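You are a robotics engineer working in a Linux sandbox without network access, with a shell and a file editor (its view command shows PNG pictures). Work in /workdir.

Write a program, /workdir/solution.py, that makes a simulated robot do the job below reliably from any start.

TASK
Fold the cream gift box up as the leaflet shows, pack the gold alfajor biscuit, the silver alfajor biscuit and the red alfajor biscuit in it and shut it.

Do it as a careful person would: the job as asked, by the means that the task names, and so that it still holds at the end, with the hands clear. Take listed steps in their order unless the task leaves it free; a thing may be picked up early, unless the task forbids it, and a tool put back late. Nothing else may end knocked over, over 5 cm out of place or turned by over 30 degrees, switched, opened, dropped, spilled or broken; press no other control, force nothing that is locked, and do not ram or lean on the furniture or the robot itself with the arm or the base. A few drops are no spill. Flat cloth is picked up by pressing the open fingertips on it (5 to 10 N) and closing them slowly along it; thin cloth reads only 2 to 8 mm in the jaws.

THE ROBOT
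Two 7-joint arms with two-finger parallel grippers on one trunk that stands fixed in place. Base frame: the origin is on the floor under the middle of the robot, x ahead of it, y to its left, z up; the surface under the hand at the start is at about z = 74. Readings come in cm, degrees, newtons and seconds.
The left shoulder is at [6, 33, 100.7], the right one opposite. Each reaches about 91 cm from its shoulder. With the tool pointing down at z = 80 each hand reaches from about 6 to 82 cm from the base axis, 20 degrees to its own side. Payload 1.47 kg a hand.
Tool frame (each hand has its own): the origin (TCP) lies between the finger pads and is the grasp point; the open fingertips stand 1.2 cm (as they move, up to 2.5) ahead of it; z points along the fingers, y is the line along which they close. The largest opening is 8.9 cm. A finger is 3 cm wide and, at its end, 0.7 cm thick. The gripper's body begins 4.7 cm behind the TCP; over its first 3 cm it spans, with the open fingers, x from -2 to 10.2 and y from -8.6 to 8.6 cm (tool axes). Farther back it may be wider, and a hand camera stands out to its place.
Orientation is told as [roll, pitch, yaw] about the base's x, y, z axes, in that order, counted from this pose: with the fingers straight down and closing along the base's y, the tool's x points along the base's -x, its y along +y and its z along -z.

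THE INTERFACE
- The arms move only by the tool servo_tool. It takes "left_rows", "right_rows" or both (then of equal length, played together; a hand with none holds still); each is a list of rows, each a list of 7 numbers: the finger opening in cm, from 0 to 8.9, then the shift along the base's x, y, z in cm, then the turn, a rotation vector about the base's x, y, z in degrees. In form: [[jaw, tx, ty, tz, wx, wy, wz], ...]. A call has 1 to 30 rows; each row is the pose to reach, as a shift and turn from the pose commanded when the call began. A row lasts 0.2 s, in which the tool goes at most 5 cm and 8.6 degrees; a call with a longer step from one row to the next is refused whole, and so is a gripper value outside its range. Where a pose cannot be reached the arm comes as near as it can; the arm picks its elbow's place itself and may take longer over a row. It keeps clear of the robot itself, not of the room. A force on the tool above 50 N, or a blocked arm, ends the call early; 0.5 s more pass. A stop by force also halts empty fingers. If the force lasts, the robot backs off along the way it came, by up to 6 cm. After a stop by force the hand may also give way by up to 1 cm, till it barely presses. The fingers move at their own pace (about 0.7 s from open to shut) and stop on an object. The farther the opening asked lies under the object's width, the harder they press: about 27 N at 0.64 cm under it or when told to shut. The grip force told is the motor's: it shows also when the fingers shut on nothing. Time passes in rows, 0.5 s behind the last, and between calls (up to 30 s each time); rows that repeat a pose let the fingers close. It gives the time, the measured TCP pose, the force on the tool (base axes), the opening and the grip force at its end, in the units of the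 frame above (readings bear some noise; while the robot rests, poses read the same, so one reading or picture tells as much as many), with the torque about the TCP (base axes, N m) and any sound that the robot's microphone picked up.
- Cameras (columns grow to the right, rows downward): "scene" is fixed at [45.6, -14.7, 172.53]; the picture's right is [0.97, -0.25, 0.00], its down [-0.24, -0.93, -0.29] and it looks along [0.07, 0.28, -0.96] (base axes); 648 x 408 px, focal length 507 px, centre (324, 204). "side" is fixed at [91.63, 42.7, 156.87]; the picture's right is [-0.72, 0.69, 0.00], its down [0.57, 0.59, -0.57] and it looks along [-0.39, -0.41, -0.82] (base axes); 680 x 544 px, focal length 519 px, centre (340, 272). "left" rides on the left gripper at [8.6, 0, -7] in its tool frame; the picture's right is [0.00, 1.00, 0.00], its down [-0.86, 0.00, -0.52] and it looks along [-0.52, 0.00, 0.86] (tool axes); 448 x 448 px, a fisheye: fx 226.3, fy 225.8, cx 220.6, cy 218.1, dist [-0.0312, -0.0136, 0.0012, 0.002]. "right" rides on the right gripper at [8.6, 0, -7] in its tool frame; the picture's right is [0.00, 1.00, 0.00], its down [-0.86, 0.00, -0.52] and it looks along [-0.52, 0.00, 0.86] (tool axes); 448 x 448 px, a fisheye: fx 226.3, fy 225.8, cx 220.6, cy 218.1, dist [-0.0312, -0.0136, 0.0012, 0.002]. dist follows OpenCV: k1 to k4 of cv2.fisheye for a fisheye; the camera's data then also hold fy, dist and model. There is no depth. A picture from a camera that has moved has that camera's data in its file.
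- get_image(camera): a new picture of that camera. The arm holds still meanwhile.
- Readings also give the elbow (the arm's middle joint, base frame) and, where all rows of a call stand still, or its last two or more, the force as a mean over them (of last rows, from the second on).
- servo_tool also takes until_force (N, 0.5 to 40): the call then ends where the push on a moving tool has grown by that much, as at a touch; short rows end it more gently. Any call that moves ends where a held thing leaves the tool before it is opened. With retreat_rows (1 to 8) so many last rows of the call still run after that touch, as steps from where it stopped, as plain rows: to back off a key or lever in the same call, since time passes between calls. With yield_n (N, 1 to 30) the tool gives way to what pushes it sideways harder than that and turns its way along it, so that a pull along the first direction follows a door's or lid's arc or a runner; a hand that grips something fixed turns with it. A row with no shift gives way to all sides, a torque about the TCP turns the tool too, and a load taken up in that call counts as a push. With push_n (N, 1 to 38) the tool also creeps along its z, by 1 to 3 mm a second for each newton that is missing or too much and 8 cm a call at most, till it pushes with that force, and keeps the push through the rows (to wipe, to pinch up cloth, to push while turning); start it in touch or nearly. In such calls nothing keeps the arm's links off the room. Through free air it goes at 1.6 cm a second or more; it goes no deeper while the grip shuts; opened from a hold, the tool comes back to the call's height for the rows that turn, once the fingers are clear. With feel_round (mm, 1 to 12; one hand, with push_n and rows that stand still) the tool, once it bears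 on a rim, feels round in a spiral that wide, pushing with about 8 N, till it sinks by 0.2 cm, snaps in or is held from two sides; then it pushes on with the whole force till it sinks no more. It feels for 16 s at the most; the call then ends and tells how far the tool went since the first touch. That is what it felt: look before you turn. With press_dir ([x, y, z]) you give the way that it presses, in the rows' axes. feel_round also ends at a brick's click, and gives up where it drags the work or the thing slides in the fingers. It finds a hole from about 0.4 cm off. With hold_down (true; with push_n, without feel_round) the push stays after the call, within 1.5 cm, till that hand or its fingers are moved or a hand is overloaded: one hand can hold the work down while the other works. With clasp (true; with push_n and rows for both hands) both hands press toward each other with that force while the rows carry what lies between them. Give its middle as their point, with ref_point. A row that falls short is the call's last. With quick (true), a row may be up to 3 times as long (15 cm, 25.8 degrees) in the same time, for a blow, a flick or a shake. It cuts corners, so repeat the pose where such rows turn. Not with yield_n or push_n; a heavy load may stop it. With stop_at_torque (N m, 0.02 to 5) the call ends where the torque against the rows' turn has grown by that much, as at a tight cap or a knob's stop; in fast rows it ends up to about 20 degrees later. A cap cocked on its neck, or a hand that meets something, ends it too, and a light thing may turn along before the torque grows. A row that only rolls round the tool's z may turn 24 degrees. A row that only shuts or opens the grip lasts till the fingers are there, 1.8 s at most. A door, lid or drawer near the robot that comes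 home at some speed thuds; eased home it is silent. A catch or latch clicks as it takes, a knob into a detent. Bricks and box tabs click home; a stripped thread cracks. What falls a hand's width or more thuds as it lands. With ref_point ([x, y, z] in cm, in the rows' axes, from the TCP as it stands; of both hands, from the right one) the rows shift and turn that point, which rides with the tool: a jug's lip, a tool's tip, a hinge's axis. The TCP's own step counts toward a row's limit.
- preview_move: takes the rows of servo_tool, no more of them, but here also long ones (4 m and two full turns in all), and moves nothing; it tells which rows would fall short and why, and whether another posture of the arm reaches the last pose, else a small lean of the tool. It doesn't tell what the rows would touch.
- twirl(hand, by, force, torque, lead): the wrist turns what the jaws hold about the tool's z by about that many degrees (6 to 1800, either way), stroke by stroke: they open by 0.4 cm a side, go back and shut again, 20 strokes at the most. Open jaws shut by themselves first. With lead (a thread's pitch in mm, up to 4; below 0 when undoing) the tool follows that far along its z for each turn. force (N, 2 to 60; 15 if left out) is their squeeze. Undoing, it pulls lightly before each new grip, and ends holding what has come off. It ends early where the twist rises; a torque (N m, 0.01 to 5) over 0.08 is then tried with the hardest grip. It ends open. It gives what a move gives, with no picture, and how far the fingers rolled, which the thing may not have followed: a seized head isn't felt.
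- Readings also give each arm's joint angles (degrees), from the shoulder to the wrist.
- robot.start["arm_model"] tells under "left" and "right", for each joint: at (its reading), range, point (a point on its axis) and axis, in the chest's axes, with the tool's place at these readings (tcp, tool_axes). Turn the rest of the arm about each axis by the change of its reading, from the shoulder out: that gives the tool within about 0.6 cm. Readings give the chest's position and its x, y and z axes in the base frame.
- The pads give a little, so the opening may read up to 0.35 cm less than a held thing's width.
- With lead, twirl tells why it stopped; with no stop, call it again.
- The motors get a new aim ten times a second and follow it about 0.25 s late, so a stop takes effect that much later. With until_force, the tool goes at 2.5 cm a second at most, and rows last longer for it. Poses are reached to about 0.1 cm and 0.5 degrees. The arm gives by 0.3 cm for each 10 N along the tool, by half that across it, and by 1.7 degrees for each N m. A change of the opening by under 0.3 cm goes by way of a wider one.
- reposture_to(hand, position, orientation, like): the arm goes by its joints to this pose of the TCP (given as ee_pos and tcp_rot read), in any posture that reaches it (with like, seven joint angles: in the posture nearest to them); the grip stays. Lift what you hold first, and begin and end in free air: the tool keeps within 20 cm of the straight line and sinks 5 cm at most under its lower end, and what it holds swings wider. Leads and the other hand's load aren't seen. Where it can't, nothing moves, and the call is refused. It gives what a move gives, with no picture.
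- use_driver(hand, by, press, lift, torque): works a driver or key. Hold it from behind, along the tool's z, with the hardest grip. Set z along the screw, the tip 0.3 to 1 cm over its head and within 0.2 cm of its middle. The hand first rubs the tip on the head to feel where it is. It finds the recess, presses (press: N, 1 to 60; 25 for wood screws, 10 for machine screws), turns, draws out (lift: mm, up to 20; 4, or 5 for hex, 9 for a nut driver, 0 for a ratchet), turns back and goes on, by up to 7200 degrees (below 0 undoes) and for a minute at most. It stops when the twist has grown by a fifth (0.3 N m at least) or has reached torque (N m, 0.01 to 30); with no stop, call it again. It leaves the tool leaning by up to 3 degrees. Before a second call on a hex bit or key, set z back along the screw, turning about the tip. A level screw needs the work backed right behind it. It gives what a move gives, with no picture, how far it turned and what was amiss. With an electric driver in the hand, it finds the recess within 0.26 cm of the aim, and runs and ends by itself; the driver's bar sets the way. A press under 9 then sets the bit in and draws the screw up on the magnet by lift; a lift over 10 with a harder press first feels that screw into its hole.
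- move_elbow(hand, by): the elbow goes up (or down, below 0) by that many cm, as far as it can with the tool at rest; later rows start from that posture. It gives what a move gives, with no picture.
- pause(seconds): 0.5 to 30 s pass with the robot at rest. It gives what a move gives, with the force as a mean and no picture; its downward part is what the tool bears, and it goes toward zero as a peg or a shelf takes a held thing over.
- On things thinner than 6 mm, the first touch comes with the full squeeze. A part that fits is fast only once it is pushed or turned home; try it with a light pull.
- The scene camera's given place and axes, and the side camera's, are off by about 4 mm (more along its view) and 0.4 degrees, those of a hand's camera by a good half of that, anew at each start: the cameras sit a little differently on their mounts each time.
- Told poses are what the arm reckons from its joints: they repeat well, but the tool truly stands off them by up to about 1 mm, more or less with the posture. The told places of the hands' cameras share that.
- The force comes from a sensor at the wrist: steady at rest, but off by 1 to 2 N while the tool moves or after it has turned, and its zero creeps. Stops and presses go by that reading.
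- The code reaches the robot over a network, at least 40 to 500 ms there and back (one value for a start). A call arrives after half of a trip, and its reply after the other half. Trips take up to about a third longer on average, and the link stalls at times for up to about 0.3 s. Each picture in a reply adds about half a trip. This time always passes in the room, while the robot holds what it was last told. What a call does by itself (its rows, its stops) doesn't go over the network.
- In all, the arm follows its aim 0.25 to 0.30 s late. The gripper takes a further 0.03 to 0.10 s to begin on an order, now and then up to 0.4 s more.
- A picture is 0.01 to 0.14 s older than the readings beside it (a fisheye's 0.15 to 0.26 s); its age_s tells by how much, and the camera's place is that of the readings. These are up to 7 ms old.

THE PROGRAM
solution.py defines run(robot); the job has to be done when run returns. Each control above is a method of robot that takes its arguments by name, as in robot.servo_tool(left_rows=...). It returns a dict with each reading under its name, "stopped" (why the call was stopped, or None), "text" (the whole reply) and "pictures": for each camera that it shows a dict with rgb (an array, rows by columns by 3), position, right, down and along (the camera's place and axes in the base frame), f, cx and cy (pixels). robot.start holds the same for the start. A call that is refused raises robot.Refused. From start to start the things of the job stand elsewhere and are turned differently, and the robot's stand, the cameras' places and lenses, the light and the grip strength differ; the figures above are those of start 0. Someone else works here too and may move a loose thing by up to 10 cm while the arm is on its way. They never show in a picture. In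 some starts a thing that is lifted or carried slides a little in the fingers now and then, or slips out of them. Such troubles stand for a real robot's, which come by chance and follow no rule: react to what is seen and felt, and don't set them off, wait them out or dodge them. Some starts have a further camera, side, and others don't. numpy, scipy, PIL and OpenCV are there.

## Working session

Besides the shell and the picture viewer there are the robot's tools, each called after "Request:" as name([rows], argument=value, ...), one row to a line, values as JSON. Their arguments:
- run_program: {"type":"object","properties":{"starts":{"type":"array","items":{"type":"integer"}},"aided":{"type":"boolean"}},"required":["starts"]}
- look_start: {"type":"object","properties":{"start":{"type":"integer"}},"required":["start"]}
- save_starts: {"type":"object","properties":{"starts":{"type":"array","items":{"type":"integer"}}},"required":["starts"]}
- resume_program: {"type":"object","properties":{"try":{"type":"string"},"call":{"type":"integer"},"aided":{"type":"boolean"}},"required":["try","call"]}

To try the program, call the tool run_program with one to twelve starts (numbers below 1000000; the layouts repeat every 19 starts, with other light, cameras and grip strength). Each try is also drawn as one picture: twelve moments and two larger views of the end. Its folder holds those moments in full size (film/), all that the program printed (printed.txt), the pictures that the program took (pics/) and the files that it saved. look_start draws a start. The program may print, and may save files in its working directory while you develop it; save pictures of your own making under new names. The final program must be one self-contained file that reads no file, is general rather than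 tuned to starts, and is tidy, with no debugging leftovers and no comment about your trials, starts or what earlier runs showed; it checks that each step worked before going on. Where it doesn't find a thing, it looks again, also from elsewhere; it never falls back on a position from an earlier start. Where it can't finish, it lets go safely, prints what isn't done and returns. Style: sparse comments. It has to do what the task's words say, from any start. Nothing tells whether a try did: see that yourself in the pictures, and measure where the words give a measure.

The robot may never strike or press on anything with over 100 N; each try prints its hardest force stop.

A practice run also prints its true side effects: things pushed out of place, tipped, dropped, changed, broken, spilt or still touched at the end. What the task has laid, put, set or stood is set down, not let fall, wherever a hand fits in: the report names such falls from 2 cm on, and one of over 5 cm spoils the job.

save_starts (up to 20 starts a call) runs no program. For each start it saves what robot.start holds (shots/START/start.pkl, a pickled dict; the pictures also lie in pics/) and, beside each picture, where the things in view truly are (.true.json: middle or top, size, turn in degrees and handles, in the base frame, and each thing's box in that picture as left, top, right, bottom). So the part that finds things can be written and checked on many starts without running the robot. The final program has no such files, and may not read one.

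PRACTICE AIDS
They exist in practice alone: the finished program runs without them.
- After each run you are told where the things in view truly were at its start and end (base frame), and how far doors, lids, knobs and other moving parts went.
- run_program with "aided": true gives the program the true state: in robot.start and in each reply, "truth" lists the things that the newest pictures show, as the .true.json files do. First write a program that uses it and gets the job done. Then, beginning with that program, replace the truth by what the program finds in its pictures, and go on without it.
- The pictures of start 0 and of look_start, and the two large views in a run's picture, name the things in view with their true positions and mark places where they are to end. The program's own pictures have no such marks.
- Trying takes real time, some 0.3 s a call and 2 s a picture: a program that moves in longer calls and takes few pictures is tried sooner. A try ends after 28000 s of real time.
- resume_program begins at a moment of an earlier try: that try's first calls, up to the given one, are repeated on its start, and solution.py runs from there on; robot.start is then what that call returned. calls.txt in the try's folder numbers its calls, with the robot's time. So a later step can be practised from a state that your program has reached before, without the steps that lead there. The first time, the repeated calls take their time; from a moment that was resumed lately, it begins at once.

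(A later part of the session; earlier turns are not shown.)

View /workdir/v/m.png

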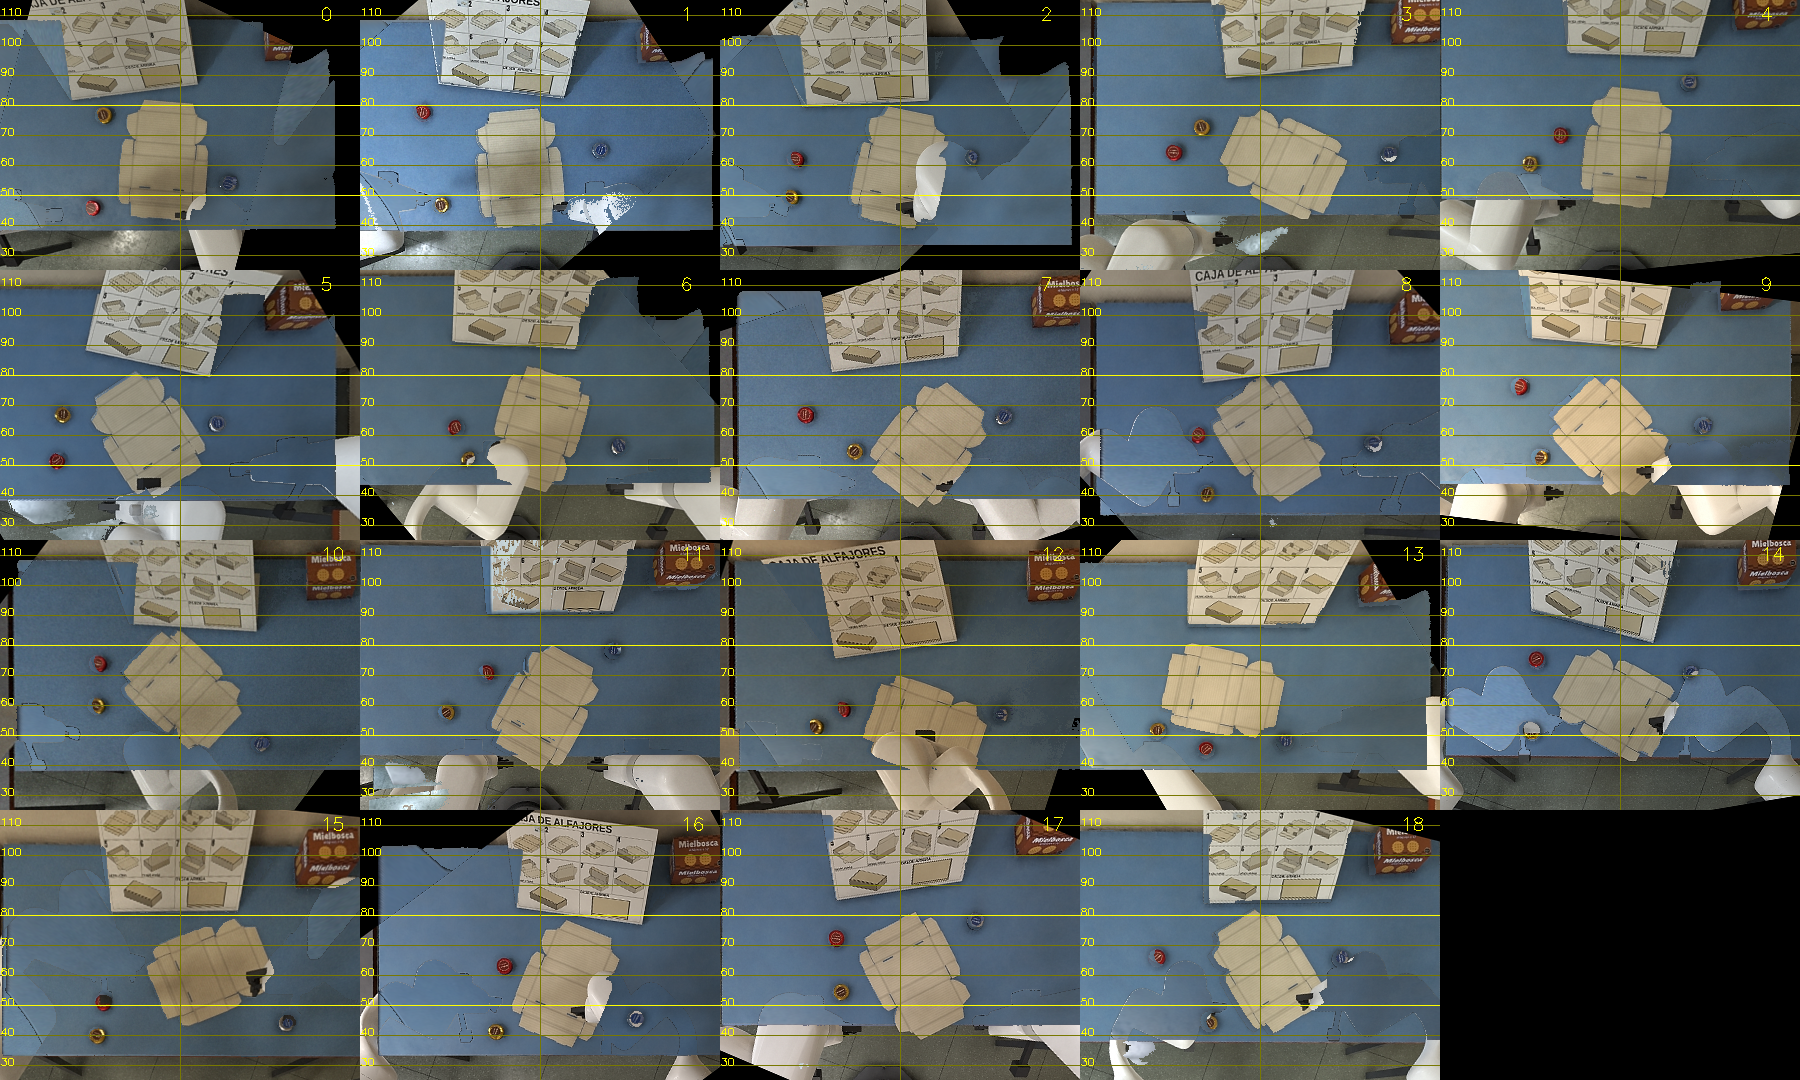

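```bash
cd /workdir && ls && cat src/a_motion.py
```

```text
__pycache__
build.sh
exp
pics
runs
shots
solution.py
src
start0
tools
v
"""Folds the gift box as its leaflet shows, packs the three alfajores and shuts it."""
import re

import cv2
import numpy as np
from scipy import ndimage, optimize
from scipy.spatial.transform import Rotation

HANDS = ("left", "right")
SIGN = {"left": 1, "right": -1}
OTHER = {"left": "right", "right": "left"}
TABLE = 74.0
CARD = 0.3
FINGER = 0.7
OPEN = 8.9
STIFFNESS = 11.0  # N for each cm that a hand is sent into an obstacle
UP = np.array([0.0, 0.0, 1.0])
POSTURE = [60, -25, -40, 120, -18, 78, 30]


class Failed(Exception):
    pass


def vec(*values):
    return np.array(values, float)


def sin(a):
    return np.sin(np.radians(a))


def cos(a):
    return np.cos(np.radians(a))


def wrap(a, period=360.0):
    return (a + period / 2) % period - period / 2


def heading(a):
    return vec(cos(a), sin(a), 0)


def bearing(v):
    return np.degrees(np.arctan2(v[1], v[0]))


def turn(axis, angle):
    return Rotation.from_rotvec(np.asarray(axis, float) * angle, degrees=True).as_matrix()


def turn_between(a, b):
    return Rotation.from_matrix(b @ a.T).as_rotvec(degrees=True)


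def finger_length(jaw):
    """How far the fingertips stand ahead of the TCP; they swing on 5.5 cm links."""
    return np.sqrt(5.5 ** 2 - (jaw / 2 - 0.9) ** 2) - 2.95


class Pose:
    def __init__(self, pos, rot, jaw):
        self.pos, self.rot, self.jaw = np.array(pos, float), rot, float(np.clip(jaw, 0, OPEN))

    @classmethod
    def at_tip(cls, tip, rot, jaw):
        return cls(tip + rot @ UP * finger_length(jaw), rot, jaw)

    @property
    def tip(self):
        return self.pos - self.rot @ UP * finger_length(self.jaw)

    def moved(self, by):
        return Pose(self.pos + by, self.rot, self.jaw)

    def with_jaw(self, jaw):
        return Pose(self.pos, self.rot, jaw)

    def at_height(self, height):
        return self.moved(UP * (TABLE + height - self.tip[2]))

    def toward(self, goal, t):
        rot = turn(turn_between(self.rot, goal.rot), t) @ self.rot
        return Pose(self.pos + (goal.pos - self.pos) * t, rot, self.jaw + (goal.jaw - self.jaw) * t)


class Arms:
    """Absolute paths for the two hands on top of the robot's relative rows."""

    def __init__(self, robot):
        self.robot = robot
        self.reading = robot.pause(seconds=0.5)
        self.aim = {h: self.pose(h) for h in HANDS}
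        self.zero = {h: np.zeros(3) for h in HANDS}
        self.heard = ""

    def pose(self, hand):
        r = self.reading
        rot = Rotation.from_euler("xyz", r[hand + "_tcp_rot"], degrees=True).as_matrix()
        return Pose(r[hand + "_ee_pos"], rot, r[hand + "_gripper_width"])

    def force(self, hand):
        return np.array(self.reading[hand + "_wrist_force"]) - self.zero[hand]

    def tare(self, *hands):
        for h in hands:
            self.zero[h] = np.array(self.reading[h + "_wrist_force"])

    def rows(self, hand, poses):
        start = self.aim[hand]
        return [[p.jaw, *(p.pos - start.pos).tolist(), *turn_between(start.rot, p.rot).tolist()] for p in poses]

    def subdivide(self, paths, step):
        dense, last = {h: [] for h in paths}, dict(self.aim)
        for i in range(max(map(len, paths.values()))):
            goal = {h: path[min(i, len(path) - 1)] for h, path in paths.items()}
            need = max(max(np.linalg.norm(g.pos - last[h].pos) / step,
                           np.linalg.norm(turn_between(last[h].rot, g.rot)) / 8.2) for h, g in goal.items())
            n = max(1, int(np.ceil(need - 1e-6)))
            for h, g in goal.items():
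                dense[h] += [last[h].toward(g, (j + 1) / n) for j in range(n)]
            last = goal
        return dense

    def move(self, paths, step=4.0, stop_on_loss=False, **options):
        """Plays a pose or a list of poses for each hand; returns why it ended early, if it did."""
        paths = {h: [p] if isinstance(p, Pose) else list(p) for h, p in paths.items()}
        while all(paths.values()):
            dense = self.subdivide(paths, step)
            rows = {h + "_rows": self.rows(h, d[:30]) for h, d in dense.items()}
            self.reading = reply = self.robot.servo_tool(**rows, **options)
            self.heard += " ".join(line for line in reply["text"].splitlines() if "sound" in line or "heard" in line)
            why, done = reply["stopped"], 30
            if why:
                row = re.search(r"stopped in row (\d+)", reply["text"])
                done = int(row.group(1)) if row else 30
            short = [h for h in dense if h + " hand out of reach" in reply["text"]]
            for h, d in dense.items():
                goal = d[:done][-1]
                self.aim[h] = self.pose(h).with_jaw(goal.jaw) if why or h in short else goal
            if short:
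                return "out of reach"
            if why and (stop_on_loss or "left the tool" not in reply["text"]):
                return why
            paths = {h: d[min(done, len(d) - 1) if why else done:] for h, d in dense.items()}
        return None

    def go(self, paths, step=4.0):
        why = self.move(paths, step)
        if why:
            raise Failed("a move ended early (%s)" % why)

    def travel(self, goals, height):
        """Up to a clear height, across, and down to each hand's goal."""
        paths = {}
        for h, goal in goals.items():
            start = self.aim[h]
            rise = start.at_height(max(height, start.tip[2] - TABLE))
            over = goal.at_height(max(height, goal.tip[2] - TABLE))
            paths[h] = [rise, rise, over, over, goal]
        self.go(paths)

    def reposture(self, hand, pose):
        angles = Rotation.from_matrix(pose.rot).as_euler("xyz", degrees=True)
        self.reading = self.robot.reposture_to(hand=hand, position=pose.pos.tolist(),
                                               orientation=angles.tolist(), like=POSTURE)
        self.aim[hand] = self.pose(hand).with_jaw(self.aim[hand].jaw)

    def press(self, hand, direction, newtons, limit):
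        """Advances along direction until the hand pushes that hard; False if it met nothing."""
        start = self.aim[hand].pos
        for _ in range(6):
            force = self.force(hand)
            missing = newtons + force @ direction
            if abs(missing) < max(1.2, 0.15 * newtons):
                return True
            room = limit - (self.aim[hand].pos - start) @ direction
            if room < 0.01 and missing > 0:
                break
            self.go({hand: self.aim[hand].moved(direction * min(missing / STIFFNESS, room))}, 0.5)
        return -self.force(hand) @ direction > 0.6 * newtons
```

```bash
cd /workdir && cat src/d_fold.py && cat src/dev.py && cat exp/e6.py && cat build.sh && cat tools/last.sh tools/cam.py tools/mont.py
```

```text
class Crease:
    """A level fold line: u runs outward from it along the table and z up from the table."""

    def __init__(self, origin, outward):
        self.origin, self.out = origin, heading(outward)
        self.along = np.cross(UP, self.out)
        self.yaw = 180 + wrap(outward - 90, 180)
        self.hand = "left" if self.out[1] > 0 else "right"

    def point(self, u, z, along=0.0):
        return self.origin + self.out * u + UP * z + self.along * along

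    def pose(self, u, z, lean, jaw, edge=0.0, along=0.0):
        """The hand leans outward; the point of its tips that lies edge cm outward of their middle is at u, z."""
        tilt = turn(self.along, lean)
        return Pose.at_tip(self.point(u, z, along) - tilt @ self.out * edge, tilt @ turn(UP, self.yaw), jaw)

    def pad(self, u, z, lean, jaw=3.0):
        return self.pose(u, z, lean, jaw, jaw / 2)

    def pad_at(self, pose):
        across = pose.rot[:, 1] * np.sign(pose.rot[:, 1] @ self.out)
        d = pose.tip + across * pose.jaw / 2 - self.origin
        return vec(d @ self.out, d[2])


def outer_face(radius, angle):
    """u, z of a point on the outside of a panel that stands at angle."""
    return vec(radius * cos(angle) + CARD / 2 * sin(angle), CARD / 2 + radius * sin(angle) - CARD / 2 * cos(angle))


class Folder:
    def __init__(self, arms, eyes):
        self.arms, self.eyes, self.box = arms, eyes, eyes.box

    def crease(self, x, y, outward):
        return Crease(self.box.point(x, y), self.box.angle + outward)

    def bear_down(self, hand, newtons):
        arms = self.arms
        arms.tare(hand)
        # A loaded arm creeps away from its shoulder, so the push is aimed a little toward it.
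        inward = vec(6, 33 * SIGN[hand], 0) - arms.aim[hand].pos * vec(1, 1, 0)
        down = -UP + 0.2 * inward / np.linalg.norm(inward)
        touch = arms.aim[hand].at_height(0.5)
        arms.go({hand: [touch, touch.moved(down * newtons / STIFFNESS)]}, 0.5)
        if not arms.press(hand, -UP, newtons, 1.5):
            raise Failed("found nothing to hold down")

    def pry(self, crease, length, squeeze, angle):
        """Lifts a flat panel by friction on its edge, so that it keeps a set and a finger fits under it."""
        arms, hand = self.arms, crease.hand
        arms.tare(hand)
        arms.go({hand: crease.pad(length + 1.0, -0.15, 7)}, 0.4)
        if not arms.press(hand, -UP, 3.5, 0.8):
            return False
        arms.go({hand: arms.aim[hand].moved(-crease.out * (0.9 + squeeze / STIFFNESS))}, 0.4)
        if not arms.press(hand, -crease.out, squeeze, 1.2):
            return False
        u, z = crease.pad_at(arms.pose(hand))
        crease.origin = crease.point(u - length, 0)
        radius = crease.pad_at(arms.aim[hand])[0]
        arms.go({hand: [crease.pad(radius * cos(a), z + radius * sin(a), 7) for a in np.linspace(0, angle, 8)]}, 0.6)
        held = arms.force(hand) @ crease.out > 0.3 * squeeze
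        u, z = crease.pad_at(arms.pose(hand))
        arms.go({hand: [crease.pad(u, z, 7), crease.pad(length + 1.0, z + 0.3, 7)]}, 0.6)
        return held

    def sweep(self, crease, length, peak, start=10):
        arms, hand = self.arms, crease.hand
        arms.go({hand: [crease.pad(length + 1.0, 0.9, 20), crease.pad(length + 0.8, 0.15, 20)]}, 0.8)
        path = [crease.pad(length - 0.3, 0.15, 20)]
        for a in np.arange(start, peak + 1, 10):
            lean = np.interp(a, [70, 140], [20, 28])
            bite = np.interp(a, [40, 90], [0.5, 0.9])
            if a < 70:
                u, z = outer_face(length, a) - bite * vec(sin(lean), cos(lean)) - vec(0.25, 0)
            else:
                u, z = outer_face(length - bite, a + 3)
            path.append(crease.pad(u, z, lean))
        arms.go({hand: path}, 0.7)
        self.mark('peak')
        back = [crease.pad(*outer_face(length - 0.6, a), 25) for a in np.linspace(peak, 70, 5)]
        arms.go({hand: back + [back[-1].at_height(6.5)]}, 1.5)

    def hold(self, crease, u, newtons, ready, lean=24):
        holder = OTHER[crease.hand]
        self.arms.travel({holder: crease.pose(u, 1.2, -lean, 0), crease.hand: ready}, 7)
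        self.bear_down(holder, newtons)

    def side(self, sign):
        crease = self.crease(0, 10.15 * sign, 90 * sign)
        self.hold(crease, -10, 20, crease.pad(5.35, 1, 7))
        print(self.pry(crease, 4.35, 10, 36))
        self.sweep(crease, 4.35, 140)

    def ear(self, sign, end, peak=150):
        """Swings the ear at one end of a raised side into the box."""
        crease = self.crease(5.3 * end, 10.15 * sign, 90 * sign)
        away = heading(self.box.angle) * end

        def finger(a, gap=0.0, z=1.6):
            ear, normal = away * cos(a) - crease.out * sin(a), away * sin(a) + crease.out * cos(a)
            corner = away * 1.5 * np.clip(a / 30, 0, 1) + crease.out * FINGER * np.clip((90 - a) / 15, -1, 1)
            return Pose.at_tip(crease.point(0.2, z) + ear * 3.4 + normal * (0.15 + gap) + corner, turn(UP, crease.yaw), 0)

        self.arms.travel({crease.hand: finger(0, 2.0)}, 6)
        self.arms.go({crease.hand: [finger(a) for a in np.arange(0, peak + 1, 15)]}, 1.2)
        self.mark('peak')
        self.arms.go({crease.hand: [finger(a) for a in (125, 100, 80)] + [finger(80, z=6)]}, 2)

import pickle, builtins
np.set_printoptions(precision=2,suppress=True,linewidth=200)
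def print(*a):
    open('log.txt','a').write(' '.join(map(str,a))+'\n')
class TrueBox:
    def point(s,x,y,z=0): return vec(s.x,s.y,TABLE)+turn(UP,s.angle)@vec(x,y,z)
class Spy:
    def __init__(s,robot):
        s._r=robot; s.start=robot.start; s.Refused=robot.Refused; s.seen={}; s.n=0; s._note(robot.start)
    def _note(s,r):
        s.seen={e['name'][15:] if e['name'].startswith('cream') else e['name']+str(i):e for i,e in enumerate(r.get('truth',[]))}
    def state(s):
        t=''
        if '' in s.seen:
            b=s.seen['']; t+=' box%s %.0f/%.0f'%(b['centre'],wrap(b['yaw']+90),b['tilt'])
        for n,e in sorted(s.seen.items()):
            if 'now' in e and abs(e['now'])>1.5: t+=' %s=%.0f'%(''.join(x[0] for x in n.split()).upper(),e['now'])
        return t
    def __getattr__(s,name):
        def call(**kw):
            import sys
            r=getattr(s._r,name)(**kw); s._note(r); s.n+=1
            f=sys._getframe(1)
            while f.f_code.co_name in('move','go','travel') : f=f.f_back
            if 'left_ee_pos' in r:
                t='%d %.0fs %s'%(s.n,r['time_s'],f.f_code.co_name)
                for h in HANDS:
                    p=Pose(r[h+'_ee_pos'],Rotation.from_euler('xyz',r[h+'_tcp_rot'],degrees=True).as_matrix(),r[h+'_gripper_width'])
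                    F=r[h+'_wrist_force']
                    if h+'_rows' in kw or kw.get('hand')==h: t+=' %s(%.1f %.1f %.2f w%.1f)'%(h[0].upper(),*(p.tip-UP*TABLE),p.jaw)
                    if np.linalg.norm(F)>1.2: t+=' F%s(%.0f %.0f %.0f)'%(h[0],*F)
                st=s.state(); old=getattr(s,'_st','').split() if '_st' in s.__dict__ else []
                box,_,rest=st.partition('/'); parts=[x for x in rest.split()[1:] if x not in old]
                if st[:st.find('/')+3]!=s.__dict__.get('_st','')[:st.find('/')+3]: t+=box+'/'+(rest.split() or [''])[0]
                s._st=st
                print(t,*parts)
                extra=[l[:170] for l in r['text'].split('\n') if not l.startswith(('left_','right_','time_s','chest')) and 'joints allow' not in l]
                if extra: print('   !',extra)
            return r
        return call
class TrueEyes:
    def __init__(s,robot): s.robot=robot; s.box=TrueBox(); s.locate()
    def locate(s):
        seen=s.robot.seen; b=seen['']; s.box.x,s.box.y=b['centre'][:2]; s.box.angle=b['yaw']+90
def mark(self,tag,*cams):
    for c in cams: self.arms.robot.get_image(camera=c)
    r=self.arms.reading
    print('==',tag,self.arms.robot.state(), *([np.round(r[h+'_joint angles']).astype(int) for h in HANDS] if cams else []))
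Folder.mark=mark
def run(robot):
    robot=Spy(robot); arms=Arms(robot); eyes=TrueEyes(robot); f=Folder(arms,eyes); box=eyes.box
    for h in HANDS: arms.reposture(h,Pose(vec(48,24*SIGN[h],98),turn(UP,180),OPEN))
    p=Pose.at_tip(box.point(0,0,1),turn(UP,180+box.angle),OPEN)
    arms.travel({'left':p},7); f.bear_down('left',6)
    a=arms.aim['left']
    arms.go({'left':Pose(a.pos+vec(1,-2,0),turn(UP,20)@a.rot,OPEN)},1)
    arms.go({'left':Pose(a.pos+vec(1,-1,0),turn(UP,4)@a.rot,OPEN)},1)
    arms.go({'left':[arms.aim['left'].at_height(7),Pose(vec(55,20,90),turn(UP,180),3)]})
    eyes.locate(); f.side(1)
    eyes.locate(); f.side(-1)
    eyes.locate(); f.ear(-1,-1); f.ear(-1,1)
    f.mark('ears','left')
    c=f.crease(0,10.15,90); f.hold(c,-11,12,c.pose(3,7,0,0))
    eyes.locate(); f.ear(1,-1,165); f.ear(1,1,165)
    arms.travel({h:Pose(vec(52,22*SIGN[h],98),turn(UP,180),OPEN) for h in HANDS},8)
    f.mark('end','left','side','scene')
#!/bin/bash
cd /workdir
if [ -n "$1" ]; then cat src/[a-z]_*.py src/dev.py $1 > solution.py; else cat src/[a-z]_*.py > solution.py; fi
python3 -m py_compile solution.py; date
#!/bin/bash
cd /workdir; date; n=$(ls runs | sort | tail -1 | cut -c1-3)
for d in runs/${n}_*; do echo $d; cut -c1-230 $d/log.txt | tail -${1:-200}; done
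f=$(ls runs/${n}_*/pics/*.png | grep -v /000_ | tail -${2:-6}); [ -n "$f" ] && python3 tools/mont.py 3 ${3:-1} $f
import numpy as np,cv2
def project(p,P):
    P=np.asarray(P,float); d=P-np.asarray(p['position'])
    x=d@np.asarray(p['right']);y=d@np.asarray(p['down']);z=d@np.asarray(p['along'])
    if p.get('model')=='fisheye':
        r=np.hypot(x,y);t=np.arctan2(r,z);k=p['dist']
        td=t*(1+k[0]*t**2+k[1]*t**4+k[2]*t**6+k[3]*t**8);s=td/np.maximum(r,1e-9)
        return np.stack([p['cx']+p['f']*x*s,p['cy']+p['fy']*y*s],-1)
    return np.stack([p['cx']+p['f']*x/z,p['cy']+p['f']*y/z],-1)
def ortho(p,c,th,xr,yr,res,z=74.3):
    xs=np.arange(xr[0],xr[1],1/res);ys=np.arange(yr[1],yr[0],-1/res)
    X,Y=np.meshgrid(xs,ys)
    P=np.stack([c[0]+np.cos(th)*X-np.sin(th)*Y,c[1]+np.sin(th)*X+np.cos(th)*Y,0*X+z],-1)
    uv=project(p,P).astype(np.float32)
    return cv2.remap(p['rgb'],uv[...,0],uv[...,1],cv2.INTER_CUBIC)
import sys,glob
from PIL import Image,ImageDraw
def mont(files,out,cols=3,scale=1.0,crop=None):
    ims=[Image.open(f).convert('RGB') for f in files]
    if crop: ims=[i.crop(crop) for i in ims]
    ims=[i.resize((int(i.width*scale),int(i.height*scale)),Image.LANCZOS) for i in ims]
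    w=max(i.width for i in ims);h=max(i.height for i in ims)
    M=Image.new('RGB',(w*min(cols,len(ims)),h*((len(ims)+cols-1)//cols)))
    for k,(i,f) in enumerate(zip(ims,files)):
        ImageDraw.Draw(i).text((3,3),f.split('/')[-1][:-4],fill='yellow',font_size=14)
        M.paste(i,(w*(k%cols),h*(k//cols)))
    M.save(out)
if __name__=='__main__':
    mont(sys.argv[3:],'v/m.png',int(sys.argv[1]),float(sys.argv[2]))
```

View /workdir/start0/pics/000_side.png

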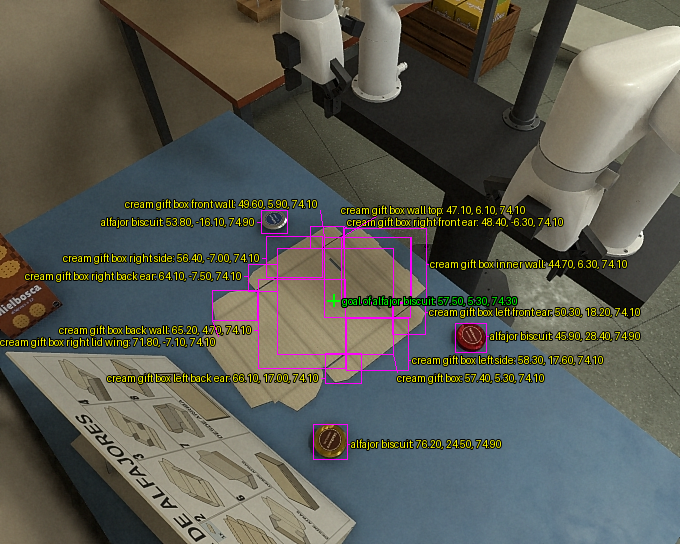

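```bash
cd /workdir && tools/last.sh 60 3 1; ls runs/009_start0 runs/009_start0/pics; tail -8 runs/009_start0/calls.txt | cut -c1-200
```

```text
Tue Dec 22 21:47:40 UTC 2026
runs/009_start0
1 1s __init__ box[57.4, 5.3, 74.1] -4/0
2 6s reposture L(48.0 24.0 22.70 w8.9) Fl(1 1 0)
3 10s reposture Fl(1 1 0) R(48.0 -23.9 22.75 w8.9) Fr(-1 -0 -0)
4 14s run L(57.4 5.3 1.05 w8.9) Fl(1 1 0) Fr(-1 0 -0)
5 16s bear_down L(57.4 5.3 0.23 w8.9) Fl(1 1 4) Fr(-1 0 -0)
6 17s press L(57.4 5.3 0.22 w8.9) Fl(-1 2 9) Fr(-1 0 -0)
7 18s press L(57.4 5.3 0.23 w8.9) Fl(1 1 4) Fr(-1 -0 -0)
8 20s press L(57.4 5.3 0.23 w8.9) Fl(-0 2 7) Fr(-1 0 -0)
9 21s run L(58.4 3.4 0.20 w8.9) Fl(0 3 8) Fr(-1 -0 -0) box[57.4, 3.7, 74.1] -1/0
10 23s run L(58.3 4.0 0.20 w8.9) Fl(2 -1 7) Fr(-1 -0 -0) box[57.3, 4.1, 74.1] -2/0
11 26s run L(55.0 19.9 13.49 w3.0) Fl(0 1 0) Fr(-1 -0 -0) box[57.2, 4.1, 74.1] -2/0
12 31s hold L(57.6 18.0 1.19 w3.0) R(57.3 4.2 1.22 w0.0) Fr(-1 0 -0)
13 33s bear_down Fl(1 1 0) R(57.3 4.2 0.29 w0.0) Fr(-7 -2 22)
14 35s pry L(57.6 18.0 0.19 w3.0) Fl(-0 1 3) Fr(-7 -2 22) box[57.3, 4.1, 74.1] -2/0
15 37s pry L(57.6 17.0 0.19 w3.1) Fl(1 10 3) Fr(-7 -3 22)
16 40s pry L(57.6 16.3 2.39 w3.1) Fl(1 9 1) Fr(-7 -3 22) box[57.3, 4.1, 74.1] -2/0 LS=31
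17 42s pry L(57.6 18.0 2.75 w3.0) Fr(-7 -3 22) LS=11
True
18 44s sweep L(57.6 17.9 0.72 w3.0) Fl(1 1 0) Fr(-7 -3 22)
19 50s sweep L(57.5 10.3 3.37 w3.0) Fl(-0 5 6) Fr(-6 -2 22) LBE=-4 LFE=-4 LS=137
== peak  box[57.3, 4.1, 74.1] -2/0 LBE=-4 LFE=-4 LS=137
20 52s sweep L(57.5 14.1 6.53 w3.0) Fr(-6 -2 22) LS=71
21 55s hold L(57.3 3.9 1.18 w0.0) Fl(1 1 0) R(56.9 -10.0 1.14 w3.0) Fr(-2 0 -0) box[57.1, 4.0, 74.1] -2/0
22 58s bear_down L(57.4 3.9 0.29 w0.0) Fl(-6 4 25) Fr(-2 0 -0) box[57.2, 4.0, 74.1] -2/0
23 59s press L(57.4 3.9 0.29 w0.0) Fl(-3 2 18) Fr(-2 -0 -0)
24 61s pry Fl(-3 2 18) R(56.9 -10.0 0.23 w3.0) Fr(-3 -0 3)
25 63s pry Fl(-2 2 18) R(57.0 -8.8 0.20 w3.2) Fr(-4 -9 6)
26 65s pry Fl(-2 3 18) R(57.0 -8.3 2.14 w3.2) Fr(-1 -9 0) RS=27
27 68s pry Fl(-2 3 18) R(56.8 -10.0 2.44 w3.0) Fr(-2 -0 -0) box[57.2, 4.1, 74.1] -2/0 RS=8
True
28 69s sweep Fl(-2 3 18) R(56.8 -9.8 0.69 w3.0) Fr(-2 0 -0)
29 75s sweep Fl(-2 3 18) R(57.2 -2.2 3.35 w3.0) Fr(-2 -3 4) RBE=-2 RFE=-2 RS=136
== peak  box[57.2, 4.1, 74.1] -2/0 LS=71 RBE=-2 RFE=-2 RS=136
30 77s sweep Fl(-2 2 18) R(56.9 -6.2 6.53 w3.0) Fr(-2 0 -1) RS=71
31 80s ear Fl(-2 2 18) R(48.1 -8.8 1.57 w0.0)
32 84s ear Fl(-2 2 18) R(53.0 -3.7 1.58 w0.0) Fr(-2 0 0) box[57.2, 4.0, 74.1] -2/0 RFE=146 RS=70
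== peak  box[57.2, 4.0, 74.1] -2/0 LS=71 RFE=146 RS=70
33 86s ear Fl(-2 2 18) R(49.4 -3.2 5.96 w0.0) Fr(-2 -0 -1) RFE=76 RS=69
34 89s ear Fl(-2 3 18) R(65.4 -9.4 1.67 w0.0) Fr(-1 -0 -0) box[57.3, 4.0, 74.1] -2/0
35 93s ear Fl(-1 2 18) R(60.8 -3.8 1.59 w0.0) RBE=145 RS=70
== peak  box[57.3, 4.0, 74.1] -2/0 LS=71 RBE=145 RFE=76 RS=70
36 95s ear Fl(-1 2 18) R(64.4 -3.7 6.06 w0.0) Fr(-1 -0 -1) RBE=76
== ears  box[57.3, 4.0, 74.1] -2/0 LS=71 RBE=76 RFE=76 RS=70 [ 41  37 -20 106  56  43 -21] [ 49  50 -34  75  29  63  14]
38 99s hold L(57.7 17.2 7.01 w0.0) Fl(1 1 0) R(57.2 3.3 1.23 w0.0) Fr(-2 0 -0) box[57.0, 4.1, 74.1] -2/0
39 101s bear_down Fl(1 1 0) R(57.2 3.2 0.32 w0.0) Fr(-5 -1 12) box[57.1, 4.1, 74.1] -2/0
40 104s ear L(48.8 17.6 1.59 w0.0) Fl(1 1 0) Fr(-4 -1 12)
41 108s ear L(53.9 12.8 1.66 w0.0) Fr(-4 -1 12) LFE=155 LS=62
== peak  box[57.1, 4.1, 74.1] -2/0 LFE=155 LS=62 RBE=76 RFE=76 RS=70
42 110s ear L(49.8 11.8 6.08 w0.0) Fl(1 1 0) Fr(-4 -1 12) LFE=81 LS=60
43 114s ear L(66.6 17.5 2.18 w0.0) Fl(2 7 8) Fr(-4 -1 12) LBE=-6 LS=51
44 117s ear L(60.9 12.6 1.65 w0.0) Fr(-4 -2 12) box[57.1, 4.0, 74.1] -3/0 LBE=158 LS=64
== peak  box[57.1, 4.0, 74.1] -3/0 LBE=158 LFE=81 LS=64 RBE=76 RFE=76 RS=70
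45 120s ear L(64.9 11.2 5.98 w0.0) Fr(-4 -1 11) LBE=82 LS=63
46 124s run L(52.0 22.0 22.68 w8.8) Fl(1 1 0) R(52.0 -22.1 22.69 w8.9) Fr(-1 0 -1) box[57.1, 4.0, 74.2] -3/0 RBE=75
== end  box[57.1, 4.0, 74.2] -3/0 LBE=82 LFE=81 LS=63 RBE=75 RFE=76 RS=70 [ 58   0 -45 115   0  65  13] [ 54   0 -40 115   0  65  13]
runs/009_start0:
calls.txt
film
film.png
log.txt
pics
printed.txt
solution.py

runs/009_start0/pics:
000_left.json
000_left.png
000_right.json
000_right.png
000_scene.json
000_scene.png
000_side.json
000_side.png
051_left.json
051_left.png
065_left.json
065_left.png
066_side.json
066_side.png
067_scene.json
067_scene.png
42 110.5 s servo_tool
43 113.5 s servo_tool
44 117.4 s servo_tool
45 119.9 s servo_tool
46 123.8 s servo_tool
47 124.4 s get_image
48 125.2 s get_image
49 126.0 s get_image
```

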